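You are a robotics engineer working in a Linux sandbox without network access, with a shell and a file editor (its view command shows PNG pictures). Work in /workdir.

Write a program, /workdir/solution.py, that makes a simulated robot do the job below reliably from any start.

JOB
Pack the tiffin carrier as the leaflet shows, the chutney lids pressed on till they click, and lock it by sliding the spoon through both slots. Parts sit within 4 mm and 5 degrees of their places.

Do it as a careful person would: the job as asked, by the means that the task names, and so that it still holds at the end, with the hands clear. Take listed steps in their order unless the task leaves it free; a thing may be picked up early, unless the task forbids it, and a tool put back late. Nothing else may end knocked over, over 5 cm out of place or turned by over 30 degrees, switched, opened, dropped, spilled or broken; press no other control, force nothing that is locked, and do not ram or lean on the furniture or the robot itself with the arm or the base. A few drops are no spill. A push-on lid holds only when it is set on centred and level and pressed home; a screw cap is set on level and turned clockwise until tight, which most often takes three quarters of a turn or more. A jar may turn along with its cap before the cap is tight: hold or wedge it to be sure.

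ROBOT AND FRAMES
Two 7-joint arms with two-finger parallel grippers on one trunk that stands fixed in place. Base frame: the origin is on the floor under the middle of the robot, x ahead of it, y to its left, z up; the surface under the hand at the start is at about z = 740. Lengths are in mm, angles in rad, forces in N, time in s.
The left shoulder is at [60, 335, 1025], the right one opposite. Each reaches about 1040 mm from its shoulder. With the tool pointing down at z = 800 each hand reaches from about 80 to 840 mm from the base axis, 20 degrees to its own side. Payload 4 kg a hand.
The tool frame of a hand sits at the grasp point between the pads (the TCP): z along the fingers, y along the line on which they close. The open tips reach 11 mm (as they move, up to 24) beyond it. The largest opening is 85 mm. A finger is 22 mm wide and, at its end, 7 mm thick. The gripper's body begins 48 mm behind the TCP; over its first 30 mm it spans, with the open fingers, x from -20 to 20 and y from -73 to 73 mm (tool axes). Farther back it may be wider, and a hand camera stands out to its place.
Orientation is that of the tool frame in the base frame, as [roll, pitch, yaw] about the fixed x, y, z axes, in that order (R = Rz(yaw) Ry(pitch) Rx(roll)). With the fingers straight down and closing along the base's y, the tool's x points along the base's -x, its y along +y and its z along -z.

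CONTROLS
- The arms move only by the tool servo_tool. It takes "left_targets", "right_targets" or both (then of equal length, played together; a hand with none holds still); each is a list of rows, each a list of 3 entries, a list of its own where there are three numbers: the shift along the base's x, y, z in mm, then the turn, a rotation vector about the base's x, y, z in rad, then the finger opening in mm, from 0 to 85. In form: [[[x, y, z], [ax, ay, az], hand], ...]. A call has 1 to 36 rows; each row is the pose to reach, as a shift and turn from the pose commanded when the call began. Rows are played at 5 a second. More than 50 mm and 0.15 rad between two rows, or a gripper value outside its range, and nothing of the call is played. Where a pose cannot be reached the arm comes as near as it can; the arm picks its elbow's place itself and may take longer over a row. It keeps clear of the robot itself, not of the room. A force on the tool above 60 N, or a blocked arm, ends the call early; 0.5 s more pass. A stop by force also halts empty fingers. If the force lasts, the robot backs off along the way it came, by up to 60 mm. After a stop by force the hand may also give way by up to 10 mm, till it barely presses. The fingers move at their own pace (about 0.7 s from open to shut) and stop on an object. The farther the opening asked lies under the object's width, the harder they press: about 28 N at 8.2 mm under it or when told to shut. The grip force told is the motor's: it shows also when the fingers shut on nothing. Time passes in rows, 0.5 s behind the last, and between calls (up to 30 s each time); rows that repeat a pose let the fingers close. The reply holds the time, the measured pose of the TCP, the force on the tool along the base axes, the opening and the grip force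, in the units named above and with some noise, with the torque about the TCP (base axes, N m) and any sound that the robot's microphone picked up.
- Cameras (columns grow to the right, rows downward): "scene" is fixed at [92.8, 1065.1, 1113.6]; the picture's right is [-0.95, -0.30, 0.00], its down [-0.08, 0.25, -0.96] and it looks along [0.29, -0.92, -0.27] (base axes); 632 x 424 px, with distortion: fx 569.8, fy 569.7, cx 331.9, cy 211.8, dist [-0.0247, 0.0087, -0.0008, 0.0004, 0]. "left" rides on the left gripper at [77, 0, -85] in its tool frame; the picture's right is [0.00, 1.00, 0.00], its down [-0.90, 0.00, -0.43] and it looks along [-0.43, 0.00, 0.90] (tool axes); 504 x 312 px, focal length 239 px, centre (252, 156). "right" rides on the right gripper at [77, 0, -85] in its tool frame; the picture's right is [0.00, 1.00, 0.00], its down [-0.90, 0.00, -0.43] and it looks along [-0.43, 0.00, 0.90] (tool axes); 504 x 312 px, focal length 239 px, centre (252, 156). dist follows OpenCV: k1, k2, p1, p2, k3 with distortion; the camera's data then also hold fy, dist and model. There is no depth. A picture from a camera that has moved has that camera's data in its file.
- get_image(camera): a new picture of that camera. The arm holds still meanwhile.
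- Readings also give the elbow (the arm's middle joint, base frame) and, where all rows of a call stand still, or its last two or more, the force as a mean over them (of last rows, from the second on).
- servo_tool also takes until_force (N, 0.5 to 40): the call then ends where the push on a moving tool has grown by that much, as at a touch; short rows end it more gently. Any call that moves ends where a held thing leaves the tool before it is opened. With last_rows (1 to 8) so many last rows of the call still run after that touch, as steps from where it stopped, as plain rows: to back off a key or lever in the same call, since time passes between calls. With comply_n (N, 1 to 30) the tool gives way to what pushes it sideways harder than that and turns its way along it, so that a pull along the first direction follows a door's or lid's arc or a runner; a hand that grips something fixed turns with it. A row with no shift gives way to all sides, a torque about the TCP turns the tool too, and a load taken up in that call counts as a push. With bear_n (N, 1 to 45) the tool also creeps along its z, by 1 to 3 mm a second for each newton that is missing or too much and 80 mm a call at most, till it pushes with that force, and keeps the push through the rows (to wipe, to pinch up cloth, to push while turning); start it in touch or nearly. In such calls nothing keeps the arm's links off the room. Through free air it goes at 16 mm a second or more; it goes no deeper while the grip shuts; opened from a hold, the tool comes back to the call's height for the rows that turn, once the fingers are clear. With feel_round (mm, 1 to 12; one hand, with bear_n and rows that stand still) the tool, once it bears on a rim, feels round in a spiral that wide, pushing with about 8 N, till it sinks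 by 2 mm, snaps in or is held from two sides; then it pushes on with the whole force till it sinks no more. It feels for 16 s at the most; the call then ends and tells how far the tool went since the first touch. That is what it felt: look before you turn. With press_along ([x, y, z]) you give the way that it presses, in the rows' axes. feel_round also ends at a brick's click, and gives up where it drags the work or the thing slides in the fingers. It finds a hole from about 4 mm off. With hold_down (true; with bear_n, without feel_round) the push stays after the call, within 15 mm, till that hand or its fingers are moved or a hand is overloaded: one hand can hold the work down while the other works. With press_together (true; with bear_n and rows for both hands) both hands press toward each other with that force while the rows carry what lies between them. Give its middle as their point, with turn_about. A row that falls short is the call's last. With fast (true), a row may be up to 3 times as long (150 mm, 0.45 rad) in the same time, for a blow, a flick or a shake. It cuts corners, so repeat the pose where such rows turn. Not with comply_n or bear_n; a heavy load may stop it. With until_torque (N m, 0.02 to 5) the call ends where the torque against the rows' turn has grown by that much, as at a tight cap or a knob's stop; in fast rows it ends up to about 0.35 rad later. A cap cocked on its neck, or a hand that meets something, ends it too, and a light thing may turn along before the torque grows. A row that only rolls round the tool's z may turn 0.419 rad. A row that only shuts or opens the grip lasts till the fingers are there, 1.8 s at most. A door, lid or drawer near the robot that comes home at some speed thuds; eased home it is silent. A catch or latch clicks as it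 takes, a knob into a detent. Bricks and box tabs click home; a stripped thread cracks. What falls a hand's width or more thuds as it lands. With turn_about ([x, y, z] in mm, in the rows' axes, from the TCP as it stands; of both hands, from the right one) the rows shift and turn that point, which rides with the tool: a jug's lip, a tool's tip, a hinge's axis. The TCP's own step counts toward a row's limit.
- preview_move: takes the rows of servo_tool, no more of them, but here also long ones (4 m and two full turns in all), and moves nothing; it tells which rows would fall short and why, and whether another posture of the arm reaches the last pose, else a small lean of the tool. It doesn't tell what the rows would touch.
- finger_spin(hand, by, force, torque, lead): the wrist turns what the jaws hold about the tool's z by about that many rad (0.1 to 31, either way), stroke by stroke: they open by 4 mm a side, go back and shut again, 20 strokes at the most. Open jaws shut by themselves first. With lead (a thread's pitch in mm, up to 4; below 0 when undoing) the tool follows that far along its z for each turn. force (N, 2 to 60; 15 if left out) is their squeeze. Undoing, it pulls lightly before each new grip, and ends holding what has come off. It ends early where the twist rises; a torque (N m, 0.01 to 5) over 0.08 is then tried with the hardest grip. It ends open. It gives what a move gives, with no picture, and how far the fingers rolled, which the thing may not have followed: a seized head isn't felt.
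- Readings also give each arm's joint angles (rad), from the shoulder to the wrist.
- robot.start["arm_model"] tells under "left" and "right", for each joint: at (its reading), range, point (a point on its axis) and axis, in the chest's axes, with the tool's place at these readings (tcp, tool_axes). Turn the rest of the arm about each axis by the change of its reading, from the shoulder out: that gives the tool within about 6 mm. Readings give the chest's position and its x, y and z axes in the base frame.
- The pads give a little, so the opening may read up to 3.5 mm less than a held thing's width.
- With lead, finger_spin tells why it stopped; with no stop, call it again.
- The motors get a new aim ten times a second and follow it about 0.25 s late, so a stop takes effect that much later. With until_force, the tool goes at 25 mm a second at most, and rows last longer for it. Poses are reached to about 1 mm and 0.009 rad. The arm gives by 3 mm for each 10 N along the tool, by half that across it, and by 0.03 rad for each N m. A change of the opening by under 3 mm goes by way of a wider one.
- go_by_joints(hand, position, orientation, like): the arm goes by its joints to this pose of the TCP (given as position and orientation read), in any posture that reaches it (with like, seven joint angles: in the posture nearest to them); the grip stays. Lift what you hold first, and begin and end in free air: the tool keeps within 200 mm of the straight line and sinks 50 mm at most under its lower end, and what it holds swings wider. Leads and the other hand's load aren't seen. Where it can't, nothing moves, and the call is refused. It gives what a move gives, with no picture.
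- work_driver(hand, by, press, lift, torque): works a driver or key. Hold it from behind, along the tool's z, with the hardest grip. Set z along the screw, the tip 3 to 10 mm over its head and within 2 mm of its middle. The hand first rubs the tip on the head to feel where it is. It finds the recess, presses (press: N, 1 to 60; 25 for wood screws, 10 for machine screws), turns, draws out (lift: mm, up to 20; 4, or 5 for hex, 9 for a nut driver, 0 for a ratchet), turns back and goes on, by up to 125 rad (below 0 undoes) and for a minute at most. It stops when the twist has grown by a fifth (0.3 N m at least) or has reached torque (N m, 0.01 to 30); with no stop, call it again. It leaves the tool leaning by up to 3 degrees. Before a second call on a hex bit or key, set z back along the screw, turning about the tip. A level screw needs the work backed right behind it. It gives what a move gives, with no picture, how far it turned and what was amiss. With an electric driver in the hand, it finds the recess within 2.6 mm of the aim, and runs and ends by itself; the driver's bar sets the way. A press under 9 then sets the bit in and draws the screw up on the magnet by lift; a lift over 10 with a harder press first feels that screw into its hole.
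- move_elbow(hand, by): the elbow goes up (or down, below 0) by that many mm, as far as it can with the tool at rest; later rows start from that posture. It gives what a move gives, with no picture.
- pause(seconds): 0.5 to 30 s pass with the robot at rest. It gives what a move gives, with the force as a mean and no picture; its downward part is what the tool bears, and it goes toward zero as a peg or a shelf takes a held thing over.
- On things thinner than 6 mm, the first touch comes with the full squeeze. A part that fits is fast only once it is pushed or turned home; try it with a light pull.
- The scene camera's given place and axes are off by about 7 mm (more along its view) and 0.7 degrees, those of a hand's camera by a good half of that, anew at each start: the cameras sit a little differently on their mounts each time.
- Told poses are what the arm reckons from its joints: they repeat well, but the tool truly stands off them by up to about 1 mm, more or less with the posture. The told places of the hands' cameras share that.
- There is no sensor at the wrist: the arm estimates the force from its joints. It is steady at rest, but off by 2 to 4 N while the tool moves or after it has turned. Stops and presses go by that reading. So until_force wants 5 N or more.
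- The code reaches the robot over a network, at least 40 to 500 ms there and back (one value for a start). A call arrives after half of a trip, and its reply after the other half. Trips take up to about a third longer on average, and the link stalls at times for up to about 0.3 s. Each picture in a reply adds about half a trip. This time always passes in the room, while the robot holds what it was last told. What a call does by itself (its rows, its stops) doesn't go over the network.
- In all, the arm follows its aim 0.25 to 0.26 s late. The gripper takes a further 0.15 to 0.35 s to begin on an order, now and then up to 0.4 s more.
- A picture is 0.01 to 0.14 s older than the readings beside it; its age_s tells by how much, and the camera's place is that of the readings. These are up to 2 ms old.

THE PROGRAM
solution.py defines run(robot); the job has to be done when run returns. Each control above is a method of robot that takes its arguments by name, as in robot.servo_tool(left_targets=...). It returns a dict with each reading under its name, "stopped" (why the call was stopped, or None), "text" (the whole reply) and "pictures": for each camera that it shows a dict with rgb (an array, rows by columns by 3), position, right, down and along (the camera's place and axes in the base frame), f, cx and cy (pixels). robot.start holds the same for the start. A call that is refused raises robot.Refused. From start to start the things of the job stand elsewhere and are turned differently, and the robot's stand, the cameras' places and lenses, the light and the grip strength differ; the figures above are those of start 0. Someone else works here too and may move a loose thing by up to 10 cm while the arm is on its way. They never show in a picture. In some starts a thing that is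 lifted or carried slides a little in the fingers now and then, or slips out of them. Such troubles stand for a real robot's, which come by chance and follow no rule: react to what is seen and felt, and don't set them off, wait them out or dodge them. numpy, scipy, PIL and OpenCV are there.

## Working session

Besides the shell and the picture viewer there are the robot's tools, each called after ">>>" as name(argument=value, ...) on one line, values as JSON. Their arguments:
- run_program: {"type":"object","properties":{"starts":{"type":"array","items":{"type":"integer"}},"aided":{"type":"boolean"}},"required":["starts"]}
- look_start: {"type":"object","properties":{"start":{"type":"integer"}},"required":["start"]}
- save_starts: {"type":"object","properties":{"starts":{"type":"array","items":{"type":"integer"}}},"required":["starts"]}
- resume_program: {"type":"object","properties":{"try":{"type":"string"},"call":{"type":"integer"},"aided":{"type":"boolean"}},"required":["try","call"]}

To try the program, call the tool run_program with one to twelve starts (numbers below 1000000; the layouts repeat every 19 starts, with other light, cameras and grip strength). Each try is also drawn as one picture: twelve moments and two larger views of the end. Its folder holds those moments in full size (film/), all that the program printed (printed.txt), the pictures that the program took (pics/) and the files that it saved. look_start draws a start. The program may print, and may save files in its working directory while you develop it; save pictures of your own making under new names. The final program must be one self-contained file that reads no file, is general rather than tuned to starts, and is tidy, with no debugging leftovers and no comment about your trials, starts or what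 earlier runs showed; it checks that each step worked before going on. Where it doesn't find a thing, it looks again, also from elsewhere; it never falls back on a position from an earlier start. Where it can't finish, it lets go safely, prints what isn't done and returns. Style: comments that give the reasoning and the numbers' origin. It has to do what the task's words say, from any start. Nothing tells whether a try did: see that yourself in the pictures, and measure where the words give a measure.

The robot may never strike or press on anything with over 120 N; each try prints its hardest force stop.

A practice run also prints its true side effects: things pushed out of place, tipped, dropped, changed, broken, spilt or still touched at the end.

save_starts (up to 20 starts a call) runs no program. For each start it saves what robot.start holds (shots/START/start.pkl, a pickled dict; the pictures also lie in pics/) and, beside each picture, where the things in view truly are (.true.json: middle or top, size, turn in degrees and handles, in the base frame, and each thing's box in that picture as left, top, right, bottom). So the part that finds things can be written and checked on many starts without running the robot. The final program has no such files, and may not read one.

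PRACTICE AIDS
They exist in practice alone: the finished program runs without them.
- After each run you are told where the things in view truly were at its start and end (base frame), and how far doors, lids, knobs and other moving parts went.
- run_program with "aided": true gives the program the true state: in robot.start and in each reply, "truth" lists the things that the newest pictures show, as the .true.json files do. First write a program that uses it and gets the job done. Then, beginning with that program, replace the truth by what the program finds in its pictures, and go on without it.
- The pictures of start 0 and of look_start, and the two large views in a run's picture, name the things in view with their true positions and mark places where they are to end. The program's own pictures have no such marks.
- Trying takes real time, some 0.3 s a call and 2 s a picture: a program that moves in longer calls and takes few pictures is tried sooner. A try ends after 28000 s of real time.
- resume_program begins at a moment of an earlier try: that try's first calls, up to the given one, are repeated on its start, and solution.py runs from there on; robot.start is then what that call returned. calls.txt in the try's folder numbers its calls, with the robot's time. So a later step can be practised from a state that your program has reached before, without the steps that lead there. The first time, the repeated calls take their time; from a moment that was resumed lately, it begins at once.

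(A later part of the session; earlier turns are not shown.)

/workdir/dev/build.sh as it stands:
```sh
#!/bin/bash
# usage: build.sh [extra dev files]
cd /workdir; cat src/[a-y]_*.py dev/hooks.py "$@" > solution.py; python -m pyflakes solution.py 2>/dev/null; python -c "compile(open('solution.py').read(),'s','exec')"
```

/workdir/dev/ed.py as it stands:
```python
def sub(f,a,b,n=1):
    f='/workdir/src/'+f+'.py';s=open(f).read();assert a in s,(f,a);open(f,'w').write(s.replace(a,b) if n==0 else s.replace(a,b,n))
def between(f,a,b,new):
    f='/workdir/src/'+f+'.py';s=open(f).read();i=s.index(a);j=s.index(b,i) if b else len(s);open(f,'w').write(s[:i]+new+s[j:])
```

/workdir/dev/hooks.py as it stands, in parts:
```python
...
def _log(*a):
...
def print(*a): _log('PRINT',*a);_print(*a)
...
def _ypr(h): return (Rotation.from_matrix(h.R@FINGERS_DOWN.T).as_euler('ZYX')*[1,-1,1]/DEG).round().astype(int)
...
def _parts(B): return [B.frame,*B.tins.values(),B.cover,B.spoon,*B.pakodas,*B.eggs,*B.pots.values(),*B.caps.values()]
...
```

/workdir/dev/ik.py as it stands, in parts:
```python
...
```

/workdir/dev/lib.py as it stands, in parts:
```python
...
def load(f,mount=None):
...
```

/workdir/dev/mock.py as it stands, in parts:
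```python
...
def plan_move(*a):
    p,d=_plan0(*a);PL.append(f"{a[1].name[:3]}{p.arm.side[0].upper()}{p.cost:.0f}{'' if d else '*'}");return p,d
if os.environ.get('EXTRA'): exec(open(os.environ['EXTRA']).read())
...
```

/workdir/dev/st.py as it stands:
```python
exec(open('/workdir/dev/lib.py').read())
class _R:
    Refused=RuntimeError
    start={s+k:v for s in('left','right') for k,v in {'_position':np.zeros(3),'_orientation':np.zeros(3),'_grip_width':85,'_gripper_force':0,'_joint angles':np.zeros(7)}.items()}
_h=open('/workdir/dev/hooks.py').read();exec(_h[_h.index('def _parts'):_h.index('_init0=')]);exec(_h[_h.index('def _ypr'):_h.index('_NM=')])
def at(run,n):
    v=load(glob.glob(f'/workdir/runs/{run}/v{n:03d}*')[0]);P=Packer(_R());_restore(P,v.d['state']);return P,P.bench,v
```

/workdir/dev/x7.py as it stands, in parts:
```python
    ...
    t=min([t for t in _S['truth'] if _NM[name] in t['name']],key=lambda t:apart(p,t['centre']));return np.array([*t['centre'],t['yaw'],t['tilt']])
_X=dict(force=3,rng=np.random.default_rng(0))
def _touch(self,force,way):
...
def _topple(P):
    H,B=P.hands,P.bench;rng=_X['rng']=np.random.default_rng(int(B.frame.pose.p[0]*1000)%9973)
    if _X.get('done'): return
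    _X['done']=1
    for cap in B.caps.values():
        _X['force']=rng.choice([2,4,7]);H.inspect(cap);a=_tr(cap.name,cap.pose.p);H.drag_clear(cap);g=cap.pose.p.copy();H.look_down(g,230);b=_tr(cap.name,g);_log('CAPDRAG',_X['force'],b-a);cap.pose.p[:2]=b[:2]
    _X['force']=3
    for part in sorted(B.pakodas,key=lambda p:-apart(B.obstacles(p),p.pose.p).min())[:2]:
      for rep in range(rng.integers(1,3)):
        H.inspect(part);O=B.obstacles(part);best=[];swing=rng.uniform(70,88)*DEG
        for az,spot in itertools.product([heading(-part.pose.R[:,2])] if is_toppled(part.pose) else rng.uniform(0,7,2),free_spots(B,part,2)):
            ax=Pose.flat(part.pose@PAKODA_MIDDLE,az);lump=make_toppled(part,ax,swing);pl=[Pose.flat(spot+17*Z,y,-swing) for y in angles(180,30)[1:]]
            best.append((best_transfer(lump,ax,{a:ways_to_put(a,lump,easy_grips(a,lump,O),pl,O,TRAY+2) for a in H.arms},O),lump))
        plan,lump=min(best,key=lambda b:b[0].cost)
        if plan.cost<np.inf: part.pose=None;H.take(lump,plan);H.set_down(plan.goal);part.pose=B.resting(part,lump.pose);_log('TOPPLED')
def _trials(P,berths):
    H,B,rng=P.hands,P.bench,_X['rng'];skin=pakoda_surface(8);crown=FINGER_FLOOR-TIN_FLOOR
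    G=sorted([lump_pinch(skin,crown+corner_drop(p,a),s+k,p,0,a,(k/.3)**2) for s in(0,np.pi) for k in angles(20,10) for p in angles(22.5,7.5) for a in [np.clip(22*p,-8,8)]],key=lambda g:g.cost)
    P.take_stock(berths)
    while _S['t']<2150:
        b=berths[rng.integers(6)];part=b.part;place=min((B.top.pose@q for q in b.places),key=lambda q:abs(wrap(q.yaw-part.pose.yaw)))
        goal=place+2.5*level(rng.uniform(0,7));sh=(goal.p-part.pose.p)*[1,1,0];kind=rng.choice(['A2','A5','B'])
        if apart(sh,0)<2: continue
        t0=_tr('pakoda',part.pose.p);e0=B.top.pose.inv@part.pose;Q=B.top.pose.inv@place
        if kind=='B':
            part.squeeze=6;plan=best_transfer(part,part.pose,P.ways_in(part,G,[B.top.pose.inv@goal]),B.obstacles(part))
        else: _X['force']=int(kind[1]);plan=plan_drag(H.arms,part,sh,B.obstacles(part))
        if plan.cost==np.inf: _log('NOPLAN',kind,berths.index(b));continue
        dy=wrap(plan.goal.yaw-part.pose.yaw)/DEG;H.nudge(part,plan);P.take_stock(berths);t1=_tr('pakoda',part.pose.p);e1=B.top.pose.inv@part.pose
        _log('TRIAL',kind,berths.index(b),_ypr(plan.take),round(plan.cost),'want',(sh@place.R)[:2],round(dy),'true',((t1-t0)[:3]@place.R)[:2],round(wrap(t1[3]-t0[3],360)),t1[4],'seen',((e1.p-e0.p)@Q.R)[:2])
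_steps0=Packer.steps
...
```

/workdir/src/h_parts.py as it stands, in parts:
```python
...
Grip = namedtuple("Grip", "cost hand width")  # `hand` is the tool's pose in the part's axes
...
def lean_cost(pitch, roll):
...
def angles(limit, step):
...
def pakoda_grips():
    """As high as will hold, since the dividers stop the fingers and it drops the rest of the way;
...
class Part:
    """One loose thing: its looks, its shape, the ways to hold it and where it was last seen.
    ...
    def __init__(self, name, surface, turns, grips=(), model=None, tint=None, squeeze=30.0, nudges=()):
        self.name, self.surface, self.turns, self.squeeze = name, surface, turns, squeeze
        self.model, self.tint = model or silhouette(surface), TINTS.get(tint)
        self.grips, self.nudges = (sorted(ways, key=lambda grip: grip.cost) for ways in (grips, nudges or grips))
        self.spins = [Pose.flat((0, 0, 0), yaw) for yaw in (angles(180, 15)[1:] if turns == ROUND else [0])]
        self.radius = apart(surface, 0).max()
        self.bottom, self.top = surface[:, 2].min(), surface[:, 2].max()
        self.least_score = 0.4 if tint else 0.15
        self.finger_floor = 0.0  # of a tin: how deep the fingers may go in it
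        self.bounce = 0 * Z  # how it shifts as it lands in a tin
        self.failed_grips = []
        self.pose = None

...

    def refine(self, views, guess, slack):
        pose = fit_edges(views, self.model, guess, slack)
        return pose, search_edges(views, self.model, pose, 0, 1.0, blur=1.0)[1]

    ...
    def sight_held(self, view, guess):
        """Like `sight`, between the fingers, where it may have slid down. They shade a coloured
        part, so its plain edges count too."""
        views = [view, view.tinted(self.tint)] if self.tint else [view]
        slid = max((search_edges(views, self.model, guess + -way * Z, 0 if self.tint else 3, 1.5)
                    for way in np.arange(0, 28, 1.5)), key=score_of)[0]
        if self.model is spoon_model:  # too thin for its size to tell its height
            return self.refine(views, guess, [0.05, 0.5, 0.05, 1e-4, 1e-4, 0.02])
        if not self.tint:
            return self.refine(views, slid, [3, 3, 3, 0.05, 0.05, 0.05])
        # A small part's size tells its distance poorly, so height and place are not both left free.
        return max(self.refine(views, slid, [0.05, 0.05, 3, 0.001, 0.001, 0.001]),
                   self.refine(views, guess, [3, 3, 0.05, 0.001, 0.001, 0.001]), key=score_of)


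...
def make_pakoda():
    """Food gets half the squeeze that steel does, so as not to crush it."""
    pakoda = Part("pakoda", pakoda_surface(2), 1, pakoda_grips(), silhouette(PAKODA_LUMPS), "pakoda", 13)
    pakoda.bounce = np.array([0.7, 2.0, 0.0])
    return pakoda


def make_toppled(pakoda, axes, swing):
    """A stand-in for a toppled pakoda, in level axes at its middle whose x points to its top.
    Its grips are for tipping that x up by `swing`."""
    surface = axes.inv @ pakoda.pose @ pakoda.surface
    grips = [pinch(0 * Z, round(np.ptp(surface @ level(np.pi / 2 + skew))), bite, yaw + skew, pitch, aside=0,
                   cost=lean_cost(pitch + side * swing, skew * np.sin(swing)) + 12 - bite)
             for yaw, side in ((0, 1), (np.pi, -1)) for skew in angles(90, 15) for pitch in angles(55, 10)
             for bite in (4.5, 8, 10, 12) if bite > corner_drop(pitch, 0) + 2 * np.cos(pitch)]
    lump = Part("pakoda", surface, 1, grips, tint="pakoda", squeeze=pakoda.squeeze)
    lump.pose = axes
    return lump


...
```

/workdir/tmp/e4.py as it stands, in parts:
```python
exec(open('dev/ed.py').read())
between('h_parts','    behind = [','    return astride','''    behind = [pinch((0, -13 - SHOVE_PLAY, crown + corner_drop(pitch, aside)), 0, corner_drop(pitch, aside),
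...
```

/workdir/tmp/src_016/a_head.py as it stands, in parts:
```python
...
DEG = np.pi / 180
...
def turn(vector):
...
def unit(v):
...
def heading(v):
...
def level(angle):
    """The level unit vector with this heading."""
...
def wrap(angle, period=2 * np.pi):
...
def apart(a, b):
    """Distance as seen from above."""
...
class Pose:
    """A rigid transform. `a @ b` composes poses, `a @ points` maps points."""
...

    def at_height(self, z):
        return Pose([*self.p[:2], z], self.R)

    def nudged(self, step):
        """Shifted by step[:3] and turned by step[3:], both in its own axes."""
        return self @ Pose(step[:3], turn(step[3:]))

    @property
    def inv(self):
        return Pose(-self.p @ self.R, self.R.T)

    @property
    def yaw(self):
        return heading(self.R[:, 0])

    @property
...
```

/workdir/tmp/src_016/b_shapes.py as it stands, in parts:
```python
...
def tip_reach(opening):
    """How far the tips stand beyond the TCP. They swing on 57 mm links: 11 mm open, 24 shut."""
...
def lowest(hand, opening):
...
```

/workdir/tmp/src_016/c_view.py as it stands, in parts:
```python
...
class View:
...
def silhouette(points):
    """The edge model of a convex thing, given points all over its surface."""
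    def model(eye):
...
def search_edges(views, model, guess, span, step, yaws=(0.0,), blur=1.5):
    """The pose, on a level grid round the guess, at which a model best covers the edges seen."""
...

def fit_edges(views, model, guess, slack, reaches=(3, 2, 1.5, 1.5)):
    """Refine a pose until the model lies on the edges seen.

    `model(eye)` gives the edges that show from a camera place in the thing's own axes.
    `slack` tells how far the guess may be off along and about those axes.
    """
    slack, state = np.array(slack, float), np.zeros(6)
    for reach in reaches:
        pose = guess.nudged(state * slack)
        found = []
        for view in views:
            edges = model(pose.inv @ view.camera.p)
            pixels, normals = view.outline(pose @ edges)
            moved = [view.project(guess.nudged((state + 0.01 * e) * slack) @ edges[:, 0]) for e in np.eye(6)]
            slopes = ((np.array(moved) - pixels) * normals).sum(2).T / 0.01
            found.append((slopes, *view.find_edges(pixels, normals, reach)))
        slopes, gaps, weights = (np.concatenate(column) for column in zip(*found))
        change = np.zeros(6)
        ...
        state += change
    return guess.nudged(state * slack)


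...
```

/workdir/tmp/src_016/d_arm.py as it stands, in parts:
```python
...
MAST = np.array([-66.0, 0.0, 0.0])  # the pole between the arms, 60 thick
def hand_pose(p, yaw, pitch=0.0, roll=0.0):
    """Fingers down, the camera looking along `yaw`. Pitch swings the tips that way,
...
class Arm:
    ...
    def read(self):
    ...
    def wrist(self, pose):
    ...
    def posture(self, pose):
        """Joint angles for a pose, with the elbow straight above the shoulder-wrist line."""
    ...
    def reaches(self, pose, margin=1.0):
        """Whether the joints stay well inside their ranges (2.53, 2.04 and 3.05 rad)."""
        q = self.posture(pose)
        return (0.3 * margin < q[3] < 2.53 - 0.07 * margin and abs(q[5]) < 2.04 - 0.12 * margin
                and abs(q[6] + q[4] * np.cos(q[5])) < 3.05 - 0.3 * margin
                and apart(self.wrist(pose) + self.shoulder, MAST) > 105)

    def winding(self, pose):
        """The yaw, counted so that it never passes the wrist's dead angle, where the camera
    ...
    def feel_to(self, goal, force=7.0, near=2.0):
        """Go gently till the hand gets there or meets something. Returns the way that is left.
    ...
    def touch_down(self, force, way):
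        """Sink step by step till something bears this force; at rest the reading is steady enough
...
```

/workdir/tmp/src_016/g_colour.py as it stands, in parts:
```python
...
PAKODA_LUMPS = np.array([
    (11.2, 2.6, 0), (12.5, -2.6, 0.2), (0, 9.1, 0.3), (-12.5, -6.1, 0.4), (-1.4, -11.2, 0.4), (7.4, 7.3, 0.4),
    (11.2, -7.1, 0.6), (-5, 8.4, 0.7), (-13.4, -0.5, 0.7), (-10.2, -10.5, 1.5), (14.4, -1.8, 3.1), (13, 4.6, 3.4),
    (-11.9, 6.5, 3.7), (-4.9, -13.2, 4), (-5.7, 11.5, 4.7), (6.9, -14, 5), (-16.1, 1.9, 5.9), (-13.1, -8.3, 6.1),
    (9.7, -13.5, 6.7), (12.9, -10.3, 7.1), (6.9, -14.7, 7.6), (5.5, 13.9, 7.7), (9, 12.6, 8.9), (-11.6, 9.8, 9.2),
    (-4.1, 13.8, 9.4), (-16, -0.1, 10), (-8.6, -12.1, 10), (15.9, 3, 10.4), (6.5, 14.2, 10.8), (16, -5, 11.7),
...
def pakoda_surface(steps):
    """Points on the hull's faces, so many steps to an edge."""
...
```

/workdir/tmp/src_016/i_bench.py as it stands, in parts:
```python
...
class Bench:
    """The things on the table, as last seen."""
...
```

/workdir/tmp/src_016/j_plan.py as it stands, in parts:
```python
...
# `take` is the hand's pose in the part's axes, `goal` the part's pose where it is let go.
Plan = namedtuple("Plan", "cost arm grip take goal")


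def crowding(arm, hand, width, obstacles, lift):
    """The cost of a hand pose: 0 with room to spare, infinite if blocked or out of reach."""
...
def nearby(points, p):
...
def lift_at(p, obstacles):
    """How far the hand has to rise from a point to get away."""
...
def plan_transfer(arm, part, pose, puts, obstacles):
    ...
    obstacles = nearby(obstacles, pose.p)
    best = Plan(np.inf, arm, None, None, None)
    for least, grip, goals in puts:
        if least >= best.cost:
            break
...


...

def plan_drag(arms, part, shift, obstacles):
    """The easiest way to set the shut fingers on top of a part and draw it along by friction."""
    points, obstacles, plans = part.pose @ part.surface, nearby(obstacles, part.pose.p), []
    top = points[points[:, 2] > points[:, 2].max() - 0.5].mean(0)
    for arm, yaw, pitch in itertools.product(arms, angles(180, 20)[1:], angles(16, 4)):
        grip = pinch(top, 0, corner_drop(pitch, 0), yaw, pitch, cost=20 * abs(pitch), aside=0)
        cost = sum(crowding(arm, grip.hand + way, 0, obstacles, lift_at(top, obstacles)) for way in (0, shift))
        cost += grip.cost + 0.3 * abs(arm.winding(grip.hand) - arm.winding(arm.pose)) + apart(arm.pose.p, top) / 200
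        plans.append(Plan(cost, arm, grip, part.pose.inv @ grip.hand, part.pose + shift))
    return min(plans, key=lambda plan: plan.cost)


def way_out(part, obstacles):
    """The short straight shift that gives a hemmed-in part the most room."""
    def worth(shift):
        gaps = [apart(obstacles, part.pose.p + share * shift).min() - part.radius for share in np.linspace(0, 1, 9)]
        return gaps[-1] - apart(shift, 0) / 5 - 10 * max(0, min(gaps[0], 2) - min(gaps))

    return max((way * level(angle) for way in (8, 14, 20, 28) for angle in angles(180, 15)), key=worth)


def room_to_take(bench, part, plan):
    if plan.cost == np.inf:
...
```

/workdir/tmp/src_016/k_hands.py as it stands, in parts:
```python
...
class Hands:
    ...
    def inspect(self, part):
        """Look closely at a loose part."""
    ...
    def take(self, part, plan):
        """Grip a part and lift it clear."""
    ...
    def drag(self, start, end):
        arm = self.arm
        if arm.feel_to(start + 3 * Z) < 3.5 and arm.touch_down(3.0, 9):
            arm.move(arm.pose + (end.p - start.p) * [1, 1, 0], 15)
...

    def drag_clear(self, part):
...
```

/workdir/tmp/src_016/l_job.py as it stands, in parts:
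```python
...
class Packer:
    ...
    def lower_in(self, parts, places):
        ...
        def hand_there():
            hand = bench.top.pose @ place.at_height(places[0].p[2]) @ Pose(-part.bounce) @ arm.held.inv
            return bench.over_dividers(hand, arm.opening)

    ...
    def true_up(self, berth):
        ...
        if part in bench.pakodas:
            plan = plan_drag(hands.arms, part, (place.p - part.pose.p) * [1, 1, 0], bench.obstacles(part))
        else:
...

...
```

```bash
cd /workdir && grep -E "DRAGGED" runs/016_start61/log.txt | head -2; grep -E "REL" runs/016_start61/log.txt | sed -n '9p' | cut -c1-260; grep "fell short" -B6 runs/016_start61/log.txt | cut -c1-170; grep "slipped" -B5 runs/016_start61/log.txt | cut -c1-170; sed -n 22,47p runs/016_start57/log.txt | grep -v STOP | cut -c1-150; echo; grep -A22 "PLAN red tin" runs/016_start57/log.txt | tail -18 | cut -c1-150
```

```text
240s c113 DRAGGED [ 4.  -6.9  0. ] [160   0   0]
282s c139 DRAGGED [-14.   24.2   0. ] [100   0   0]
1355s c624 REL red tin [419.0, 116.0, 774.0] -91.0 0 (-0.1,-0.9 0d t0|-0.6,-0.6 -3) (0.3,1.2 -1d t0|0.4,1.3 -5) (-1.0,-2.7 -3d t0|-1.3,-2.3 -4) (-0.3,-1.2 -1d t0|-0.3,-1.5 -3) (1.0,1.3 -1d t0|1.9,1.5 -5) (1.0,2.3 3d t0|0.8,3.0 7)
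553s c254 ELBOW [ 0.6  1.1 -0.3  1.  -0.4  1.5  2.2]
554s c255   grip 48.0 -> 48.0 0.0 F [-1.0, -2.1, 0.3]
557s c258 look v042_l_hover__look [ 330.6 -155.3  819.3] [ 15 -45   0] w 48.0 q3 -0.3
557s c258   sight pakoda 0.76 [ 315.1 -157.4  754.6] yaw 13.6 tilt 0.0 moved [-1.5  1.6  0. ] [ 0.   0.  -1.5] err [-0.9  0.6 12.6] yaw 160.6 ttilt 159 dip 0.0
560s c259   feel_to left 0.4 [-0.4  0.1  0. ] z 769.1 F [2.4, 1.7, 0.7]
562s c260   grip 26.2 -> 28.8 6.9 F [2.6, 0.8, 1.3]
571s c265 PRINT the left hand did not get there: it fell short
420s c199   grip 48.0 -> 48.4 0.0 F [1.9, -0.5, 0.1]
424s c202 look v032_l_hover__look [228.1 105.8 815.9] [133  35   0] w 48.4 q3 -0.2
424s c202   sight pakoda 0.75 [222.2 112.8 752.1] yaw -46.1 tilt 0.0 moved [0.  0.3 0.1] [-0.   0.   0.5] err [-0.8  0.8 12.1] yaw -66.1 ttilt 0 dip 0.0
428s c203   feel_to left 0.4 [0.  0.2 0.3] z 766.0 F [-0.1, -0.2, 1.0]
429s c204   grip 26.2 -> 30.4 9.8 F [0.0, -0.4, 0.9]
437s c207 PRINT the pakoda slipped out of the fingers
154s c60 PLAN red tin left direct 2.3 [0 0 0] goal [384.  123.1 746. ] [ 0.  66.  52.2] room 12.0 0.0s real 286
158s c62   grip 21.0 -> 21.1 0.0 F [-1.4, 2.4, 3.4]
161s c65 look v015_l_hover__look [540.7 322.6 845.8] [-90   0   0] w 21.1 q3 0.1
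161s c65   sight red tin 0.58 [474.6 321.4 744. ] yaw -90.0 tilt 0.0 moved [-0.1 -1.   0.1] [0.  0.  0.1] err [0.6 1.4 0. ] yaw -0.0 ttilt 0 dip -0.0
165s c66   feel_to left 0.2 [ 0.1 -0.1 -0.2] z 796.0 F [3.2, -0.7, 1.1]
166s c67   grip -9.3 -> 3.8 20.3 F [3.0, -0.5, 0.4]
170s c70 look v016_l_check_load__look [540.3 321.1 845.9] [-90   0   0] w 3.8 q3 0.1
170s c70   held red tin 0.33 moved [-0.  -0.9 -0.9] err [ 0.1  0.4 -0.5] yaw 0.3 ttilt 1 dip -0.4
178s c74 look v017_l_check_load__look [ 334.7  137.5 1032.1] [-170    0    0] w 3.8 q3 -0.3
178s c74   held red tin 0.29 moved [-0.3  0.6 -7.4] err [-0.6  2.4 -1.5] yaw -0.9 ttilt 1 dip -0.8
178s c74   sight frame 0.40 [384.1 123.  738.9] yaw -170.5 tilt 0.0 moved [ 0.  -0.1 -1.1] [-0.   0.  -0.2] err [ 1.1  2.  -1.1] yaw 0.5 ttilt 0 dip 0
178s c74   frame err [1.1 2.  0. ] yaw 0.5 ttilt 0 dip -0.0
182s c77 look v018_l_check_load__look [ 388.2   96.  1040.2] [-172   -1   -1] w 3.8 q3 -0.3
182s c77   held red tin 0.30 moved [-1.4  0.5 -1. ] err [-2.1  2.8 -2.8] yaw -1.0 ttilt 1 dip -0.2
187s c81 look v019_l_check_load__look [387.2  95.7 979.1] [-173   -1    0] w 3.8 q3 -0.3
187s c81   held red tin 0.30 moved [-0.5  0.7 -0.5] err [-1.6  3.7 -3.8] yaw -0.5 ttilt 1 dip -0.0
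191s c82   feel_to left 0.7 [0.4 0.  0.6] z 981.4 F [-1.5, 1.1, -3.6]
194s c84   feel_to left 166.3 [ -0.4  -0.1 166.3] z 971.1 F [-0.5, 1.1, -2.8]
197s c87 look v020_l_check_load__look [394.3  56.1 976.6] [-172   -1    1] w 3.8 q3 -0.3
197s c87   held red tin 0.26 moved [ 0.1  2.7 -2. ] err [-3.5  4.7 -6.6] yaw -0.7 ttilt 7 dip 2.7
202s c90   feel_to left 164.2 [  0.3   0.2 164.2] z 972.3 F [-2.2, 0.2, -1.3]
205s c93 look v021_l_check_load__look [396.3  55.6 977.7] [-172    2    2] w 3.8 q3 -0.3

330s c154   grip -9.3 -> 3.8 19.8 F [-0.1, 0.0, -0.7]
334s c157 look v032_l_check_load__look [548.8 333.  846. ] [-91   0   0] w 3.8 q3 0.4
334s c157   held red tin 0.33 moved [-0.1 -0.9 -0.8] err [ 0.7  0.7 -0.8] yaw -0.1 ttilt 1 dip -0.4
342s c161 look v033_l_check_load__look [ 337.5  137.2 1031.8] [-170    0    0] w 3.8 q3 0.0
342s c161   held red tin 0.31 moved [ 0.5 -0.2  0.2] err [0.1 2.2 0.4] yaw -0.3 ttilt 1 dip 0.1
342s c161   sight frame 0.42 [386.6 122.8 738.8] yaw -169.6 tilt 0.0 moved [ 1.4  0.7 -1.2] [ 0.   0.  -0.2] err [ 1.6  1.9 -1.2] yaw 0.4 ttilt 0 dip 
342s c161   frame err [1.6 1.8 0. ] yaw 0.4 ttilt 0 dip -0.0
346s c164 look v034_l_check_load__look [ 391.1   97.  1031.1] [-170    0   -1] w 3.8 q3 0.0
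346s c164   held red tin 0.31 moved [ 0.8 -0.4  0.9] err [0.  1.9 1.3] yaw -0.5 ttilt 0 dip 0.6
351s c168 look v035_l_check_load__look [391.2  97.3 968.6] [-170    0   -1] w 3.8 q3 0.0
351s c168   held red tin 0.31 moved [ 0. -0.  0.] err [0.9 1.  1.2] yaw 0.0 ttilt 0 dip 0.1
354s c169   feel_to left 0.5 [-0.2  0.4 -0.3] z 968.3 F [1.2, 1.3, -1.9]
364s c171 STOP stopped in row 6 (left hand): the force on the tool changed by as much as was asked; the commanded pose now lies on the row's line, as 
364s c171   feel_to left 5.2 [-0.2  0.   5.2] z 797.8 F [-0.9, 1.0, -1.8]
366s c173 look v036_l_check_load__look [398.4  57.9 797.6] [-170    0   -1] w 3.8 q3 0.0
366s c173   held red tin 0.30 moved [-0.3  0.2 -0.3] err [0.9 1.9 0.4] yaw 0.1 ttilt 0 dip 0.2
368s c174   grip 15.8 -> 16.0 0.0 F [-1.4, 0.8, -0.5]
380s c181 look v037_l_look_at__look [ 364.8 -332.4  866.6] [150 -26   0] w 84.8 q3 0.0
```

```bash
cd /workdir && cat > dev/t52.py <<'E'
exec(open('dev/st.py').read())
L=PAKODA_LUMPS;skin=pakoda_surface(8)
for yaw in(0,180):
  for sk in(-10,0,10):
    o=[]
    for p in(-22,0,22):
        h=hand_pose(7.5*Z,(yaw+sk)*DEG,p*DEG);q=h.inv@L;i=np.argsort(q[:,1]);o.append(np.r_[-q[i[0],2],-q[i[-1],2]].round(1))
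    print(yaw,sk,*o)
E
python dev/t52.py; cat > dev/t53.py <<'E'
exec(open('dev/st.py').read())
B=Bench();A=_parts(B);NM={1:'red-b',2:'yellow-b',3:'green-b',4:'tiffin lid'}
def variant(part,v,guess,slack):
    if slack is None: return part.sight_held(v,guess)
    slid=max((search_edges([v],part.model,guess+-w*Z,0,1.5) for w in np.arange(0,28,1.)),key=score_of)[0]
    c=guess.inv@v.tool.p;q=fit_edges([v],lambda e:part.model(e+c)-c,slid@Pose(c),slack)@Pose(-c);return q,search_edges([v],part.model,q,0,1,blur=1.)[1]
SL=[None,[.05,.05,3,.05,.05,.05],[.2,.05,3,.003,.05,.003],[.05,.05,3,.001,.05,.001]];R={(k,c):[] for k in range(len(SL)) for c in(0,1)}
for run in sorted(glob.glob('runs/01[56]_start*')):
    cur=None
    for f in sorted(glob.glob(run+'/v*check_load*')):
        st=pickle.load(open(f,'rb'))['state'];a=st['arms'][st['arm']];n=int(f.split('/v')[1][:3])
        if a[3] not in NM: continue
        v=load(f);part=A[a[3]];T=[t for t in v.d['truth'] if NM[a[3]] in t['name']]
        if cur!=(a[3],n-1): H=[Pose(*a[4])]*len(SL);E0=None
        cur=(a[3],n)
        if not T: continue
        t=T[0];fr=[u for u in v.d['truth'] if 'frame' in u['name']]
        for k,s in enumerate(SL):
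            q,sc=variant(part,v,v.tool@H[k],s);H[k]=v.tool.inv@q
            if fr and apart(q.p,fr[0]['centre'])<48 and E0 and E0>1:
                e=q@(Z*t['size'][2]/2)-t['centre']-(st['poses'][0][0]-fr[0]['centre'])*[1,1,0];R[k,a[3]==4].append([*(e@v.tool.R),apart(e,0),wrap(q.yaw/DEG-t['yaw'],180),sc])
        E0=(E0 or 0)+1
for k,r in R.items(): r=np.array(r);print(k,len(r),r.mean(0),r.std(0),np.percentile(r[:,3],[90,97]))
E
python dev/t53.py
```

```text
0 -10 [-4.2  4.5] [-3.5  3.3] [-2.3  1.6]
0 0 [2.7 5.5] [0.1 3.3] [-2.5  0.6]
0 10 [1.7 1.1] [0.1 1.9] [-1.5  2.4]
180 -10 [ 1.6 -2.3] [ 3.3 -3.5] [ 4.5 -4.2]
180 0 [ 0.6 -2.5] [3.3 0.1] [5.5 2.7]
180 10 [ 2.4 -1.5] [1.9 0.1] [1.1 1.7]
(0, 0) 87 [-0.61 -0.02  0.72  1.23 -0.18  0.29] [0.93 1.38 2.   1.25 0.67 0.03] [2.57 4.26]
(0, 1) 10 [ 0.58 -0.72  0.51  1.29  0.23  0.4 ] [1.25 0.47 0.48 0.99 0.5  0.07] [2.79 3.08]
(1, 0) 87 [-0.28  0.08  0.15  1.06 -0.27  0.28] [0.92 0.76 1.55 0.56 0.73 0.04] [1.65 2.52]
(1, 1) 10 [ 0.49 -0.55  0.22  1.14 -0.01  0.38] [1.13 0.55 0.47 0.9  0.41 0.07] [2.71 2.9 ]
(2, 0) 87 [-0.08  0.17  0.02  0.94 -0.43  0.28] [0.9  0.63 1.18 0.53 0.93 0.05] [1.51 2.25]
(2, 1) 10 [ 0.56 -0.56  0.2   1.18  0.15  0.38] [1.14 0.55 0.49 0.92 0.57 0.07] [2.7  3.03]
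(3, 0) 87 [ 0.06  0.13 -0.01  0.94 -0.46  0.27] [1.03 0.62 0.91 0.71 1.06 0.05] [1.66 2.13]
(3, 1) 10 [ 0.56 -0.56  0.21  1.17  0.33  0.37] [1.18 0.54 0.48 0.97 0.61 0.07] [2.79 3.16]
```

```bash
cd /workdir && cat > /tmp/e5.py <<'E'
exec(open('dev/ed.py').read())
between('j_plan','def plan_drag','def way_out','''def plan_drag(arms, part, shift, obstacles):
    """The easiest way to set the shut fingers on top of a part and move it along. Friction alone
    barely does that, so the tips' leading edge goes behind its crest, or they lean the way they go."""
    points, obstacles = part.pose @ part.surface, nearby(obstacles, part.pose.p)
    height, ahead = points[:, 2].max(), unit(shift)
    crest = np.array([*points[points[:, 2] > height - 3.5, :2].mean(0), height])
    plans = [Plan(np.inf, None, None, None, None)]
    for yaw, pitch, x, y in itertools.product(angles(180, 20)[1:], angles(20, 5), (-1, 0, 1), (-1, 0, 1)):
        back, facing_ahead = (5.5, unit(np.array([x, y, 0]))) if x or y else (0, 3 * Z)
        hand = hand_pose(crest - back * ahead, yaw, pitch) @ Pose((-11 * x, -7.5 * y, -tip_reach(0)))
        purchase = hand.R @ facing_ahead @ ahead
        if purchase < 0.5 or lowest(hand, 0) < height - 4.5:  # the dividers' tops are 9 below the crest
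            continue
        grip = Grip(lean_cost(pitch, 0) + 40 * abs(1 - purchase) + 4 * (not back), part.pose.inv @ hand, 0)
        for arm in arms:
            cost = sum(crowding(arm, hand + way, -4, obstacles, lift_at(crest, obstacles)) for way in (0, shift))
            cost += 0.3 * abs(arm.winding(hand) - arm.winding(arm.pose)) + apart(arm.pose.p, crest) / 200
            plans.append(Plan(cost + grip.cost, arm, grip, grip.hand, part.pose + shift))
    return min(plans, key=lambda plan: plan.cost)


''')
sub('k_hands','arm.feel_to(start + 3 * Z) < 3.5 and arm.touch_down(3.0, 9)','arm.feel_to(start + 2 * Z) < 3.5 and arm.touch_down(4.0, 9)')
sub('h_parts',"        self.bounce = 0 * Z  # how it shifts as it lands in a tin\n",'')
between('h_parts','    pakoda = Part("pakoda"','def make_toppled','''    return Part("pakoda", pakoda_surface(2), 1, pakoda_grips(), silhouette(PAKODA_LUMPS), "pakoda", 13)


def pakoda_bounce(held):
    """How a pakoda shifts as it lands. Pinched by its two widest lumps it hangs askew and rolls
    off to the side; fingers that lean toward its front miss those lumps."""
    return np.interp(held.R[2, 0], [0.1, 0.3], [1, 0.2]) * np.array([1.4, 3.6, 0])


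''')
sub('l_job','''            hand = bench.top.pose @ place.at_height(places[0].p[2]) @ Pose(-part.bounce) @ arm.held.inv
''','''            bounce = pakoda_bounce(arm.held) * (part in bench.pakodas)
            hand = bench.top.pose @ place.at_height(places[0].p[2]) @ Pose(-bounce) @ arm.held.inv
''')
sub('d_arm','''        q = self.posture(pose)
''','''        q, wrist = self.posture(pose), self.wrist(pose) + self.shoulder
''')
sub('d_arm','apart(self.wrist(pose) + self.shoulder, MAST) > 105)','apart(wrist, MAST) > 105 and np.linalg.norm(wrist - self.shoulder * [1, -1, 1]) > 220)')
sub('d_arm','(2.53, 2.04 and 3.05 rad)."""','(2.53, 2.04 and 3.05 rad),\n        and the wrist clear of the mast and the other shoulder."""')
between('a_head','    def nudged','    @property','''    def nudged(self, step, pivot=0 * Z):
        """Shifted by step[:3] and turned by step[3:] about a pivot, all in its own axes."""
        R = turn(step[3:])
        return self @ Pose(step[:3] + pivot - R @ pivot, R)

''')
sub('c_view','reaches=(3, 2, 1.5, 1.5)):','reaches=(3, 2, 1.5, 1.5), pivot=0 * Z):')
sub('c_view','''    slack, state = np.array(slack, float), np.zeros(6)
''','''    def pose_for(state):
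        return guess.nudged(state * slack, pivot)

    state = np.zeros(6)
''')
sub('c_view','pose = guess.nudged(state * slack)','pose = pose_for(state)')
sub('c_view','guess.nudged((state + 0.01 * e) * slack)','pose_for(state + 0.01 * e)')
sub('c_view','return guess.nudged(state * slack)\n','return pose_for(state)\n')
sub('h_parts','''    def refine(self, views, guess, slack):
        pose = fit_edges(views, self.model, guess, slack)''','''    def refine(self, views, guess, slack, pivot=0 * Z):
        pose = fit_edges(views, self.model, guess, slack, pivot=pivot)''')
between('h_parts','        slid = max(','        # A small part','''        if self.model is spoon_model:  # too thin for its size to tell its height
            return self.refine(views, guess, [0.05, 0.5, 0.05, 1e-4, 1e-4, 0.02])
        slid = max((search_edges(views, self.model, guess + -way * Z, 0, 1) for way in range(28)), key=score_of)[0]
        if not self.tint:  # the pads hold it in place, but it may swing about them
            return self.refine(views, slid, [0.2, 0.05, 3, 0.01, 0.05, 0.05], slid.inv @ view.tool.p)
''')
E
python /tmp/e5.py; grep -n "nudged\|bounce" src/*.py | cut -c1-120; python - <<'E'
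s=open('/workdir/dev/x7.py').read()
i=s.index("    for cap in B.caps.values():");j=s.index("    for part in sorted(B.pak")
s=s[:i]+"""    for cap in B.caps.values():
        H.inspect(cap);a=cap.pose.p.copy();H.drag_clear(cap);g=cap.pose.p.copy();H.inspect(cap);_log('CAPDRAG',g-a,cap.pose.p-a);break
"""+s[j:]
s=s.replace("force=3,","force=4,").replace(".min())[:2]:",".min())[:1]:").replace("['A2','A5','B']","['A2','A4','A7']").replace("<2150","<2000")
open('/workdir/dev/x7.py','w').write(s)
E
cat > dev/t54.py <<'E'
exec(open('dev/st.py').read())
P,B,v=at('016_start61',100)
for a in P.hands.arms: a.pose=a.home
for p in B.pakodas[:4]:
    out=heading(p.pose.p-B.top.pose.p);o=[];t=time.time()
    for d in range(0,360,60):
        q=plan_drag(P.hands.arms,p,3*level(out+d*DEG),B.obstacles(p));o.append(f"{q.cost:.0f}{_ypr(q.take)[1:2] if q.take else ''}{'' if q.take and apart(q.take@(24*Z),0)>6 else 'c'}")
    print(round(wrap(out-B.top.pose.yaw)/DEG),*o,round((time.time()-t)/6,1))
E
python dev/t54.py; python dev/t51.py | head -3
```

```text
src/a_head.py:87:    def nudged(self, step, pivot=0 * Z):
src/c_view.py:184:        return guess.nudged(state * slack, pivot)
src/e_calibrate.py:77:        return MOUNT.nudged(s[:6]), sheet.nudged([s[6], 0, 0, 0, s[7], s[8]])
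src/h_parts.py:178:def pakoda_bounce(held):
src/l_job.py:102:            bounce = pakoda_bounce(arm.held) * (part in bench.pakodas)
src/l_job.py:103:            hand = bench.top.pose @ place.at_height(places[0].p[2]) @ Pose(-bounce) @ arm.held.inv
-90 3[-5] 4[-10] 15[5] 32[-10]c 17[0] 4[5] 2.9
88 3[-5] 4[5] 16[0] 32[10]c 15[0] 4[5] 2.9
149 3[15] 8[10] 21[20]c infc 28[20] 6[20] 3.1
-28 6[15] 8[10] 24[20]c infc 30[20] 8[20] 2.8
[ 5.41 19.25 -0.01] 6.689473247957336 [ 80 -15   0] 1.953514575958252
[-0.04 14.   -0.  ] 1.7852948314147175 [134   0   0] 1.290578842163086
[14.14 14.14 -0.  ] 3.753342110183804 [180   0   0] 1.5774712562561035
```

```bash
cd /workdir && cat > /tmp/e6.py <<'E'
exec(open('dev/ed.py').read())
sub('j_plan','Plan = namedtuple("Plan", "cost arm grip take goal")\n','Plan = namedtuple("Plan", "cost arm grip take goal")\nNO_PLAN = Plan(np.inf, None, None, None, None)\n')
sub('j_plan','plans = [Plan(np.inf, None, None, None, None)]','plans = [NO_PLAN]')
sub('j_plan','best = Plan(np.inf, arm, None, None, None)','best = NO_PLAN')
sub('j_plan','def way_out','''def plan_drag_toward(arms, part, place, obstacles):
    """A drag straight to a place or, where the hand has no room for that, at an angle."""
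    for veer in (0, 0.6, -0.6, 0.9, -0.9):
        plan = plan_drag(arms, part, turn(Z * veer) @ (place.p - part.pose.p) * [1, 1, 0] * np.cos(veer), obstacles)
        if plan.cost < 45:
            break
    return plan


def way_out''')
sub('l_job','plan_drag(hands.arms, part, (place.p - part.pose.p) * [1, 1, 0], bench.obstacles(part))','plan_drag_toward(hands.arms, part, place, bench.obstacles(part))')
E
python /tmp/e6.py; sed -i "s/p.arm.side/p.arm and p.arm.side/g" dev/hooks.py; sed -i "s/plan=plan_drag(H.arms,part,sh,B.obstacles(part))/plan=plan_drag_toward(H.arms,part,goal,B.obstacles(part));sh=plan.goal and plan.goal.p-part.pose.p/; s/_ypr(plan.take),round(plan.cost),'want'/_ypr(plan.take),round(plan.cost),'e' if apart(plan.take@(24*Z),0)>6 else 'c','want'/" dev/x7.py; sed -i 's/p.arm.side\[0\].upper()/p.arm and p.arm.side[0].upper()/' dev/mock.py; python dev/mock.py 0 1 & python dev/mock.py 4 5; wait; dev/build.sh dev/x7.py
```

```text
4 sim 1417 pics 111 low 1201 q7 2.76 redL2 pakL24 pakL24 pakR24 pakL25 pakR13 pakL4* pakL13 yelL0 eggR6 eggL8 greL0 greR2 redL3 greR2 redL2 tifL0 spoR4 (72s)
  GAP 150 thread/feel_to
  GAP 150 thread/set_grip
0 sim 1497 pics 116 low 1214 q7 2.83 redL2 pakL25 pakL24 pakR25 pakL4* pakR24 pakR12 pakL27 pakL15 yelL0 eggR1* eggL6 eggR8 greL0 greL3 redL3 greR2 redL2 tifL0 spoR22 (79s)
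  GAP 113 lower_in/fetch/inspect/look_down/look_at/travel
  GAP 112 travel
  GAP 113 thread/move
  GAP 114 thread/advance/feel_to
5 sim 1349 pics 114 low 1203 q7 2.95 redL2 pakL24 pakL24 pakL24 pakL24 pakL14 pakL5* pakL13 yelL0 eggR12 eggR1* eggL7 greL0 greL3 redL5 greL7 redL2 tifL0 spoR5 (53s)
  right low1257 q7 2.92 q4 1.40 q5 1.1 q6 0.81 err 8 [662. -82. 900.]>[ 586. -150.  906.] lower_in/fetch/inspect/inspect_egg/look_at/travel
  right low1221 q7 2.95 q4 1.96 q5 0.7 q6 0.16 err 0 [ 586. -150.  906.]>[ 586. -150.  876.] lower_in/fetch/inspect/inspect_egg/look_at/move
  right low1221 q7 2.95 q4 1.97 q5 0.7 q6 0.10 err 0 [ 586. -150.  876.]>[ 586. -150.  876.] lower_in/fetch/inspect/inspect_egg/look_at/set_grip
  right low1230 q7 2.92 q4 1.22 q5 0.9 q6 0.89 err 0 [ 586. -150.  876.]>[678. -54. 835.] lower_in/fetch/take/hover/travel
1 sim 1413 pics 111 low 1238 q7 2.95 redL2 pakL24 pakR24 pakR24 pakL26 pakR18 pakL4* pakR13 yelL0 eggL7 eggR7 greL0 greR3 redL2 greR5 redR2 tifL0 spoR4 (70s)
  left low1318 q7 2.92 q4 1.35 q5 0.4 q6 1.59 err 0 [342.  11. 981.]>[342.  11. 825.] lower_in/fetch/take/hover/move
  left low1292 q7 2.95 q4 1.54 q5 0.4 q6 1.22 err 0 [342.  11. 825.]>[342.  11. 775.] lower_in/fetch/take/feel_to
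  left low1292 q7 2.95 q4 1.56 q5 0.4 q6 1.12 err 0 [342.  11. 775.]>[342.  11. 775.] lower_in/fetch/take/_close/set_grip
  left low1293 q7 2.95 q4 1.54 q5 0.4 q6 1.23 err 0 [342.  11. 775.]>[342.  11. 825.] lower_in/fetch/take/move
```

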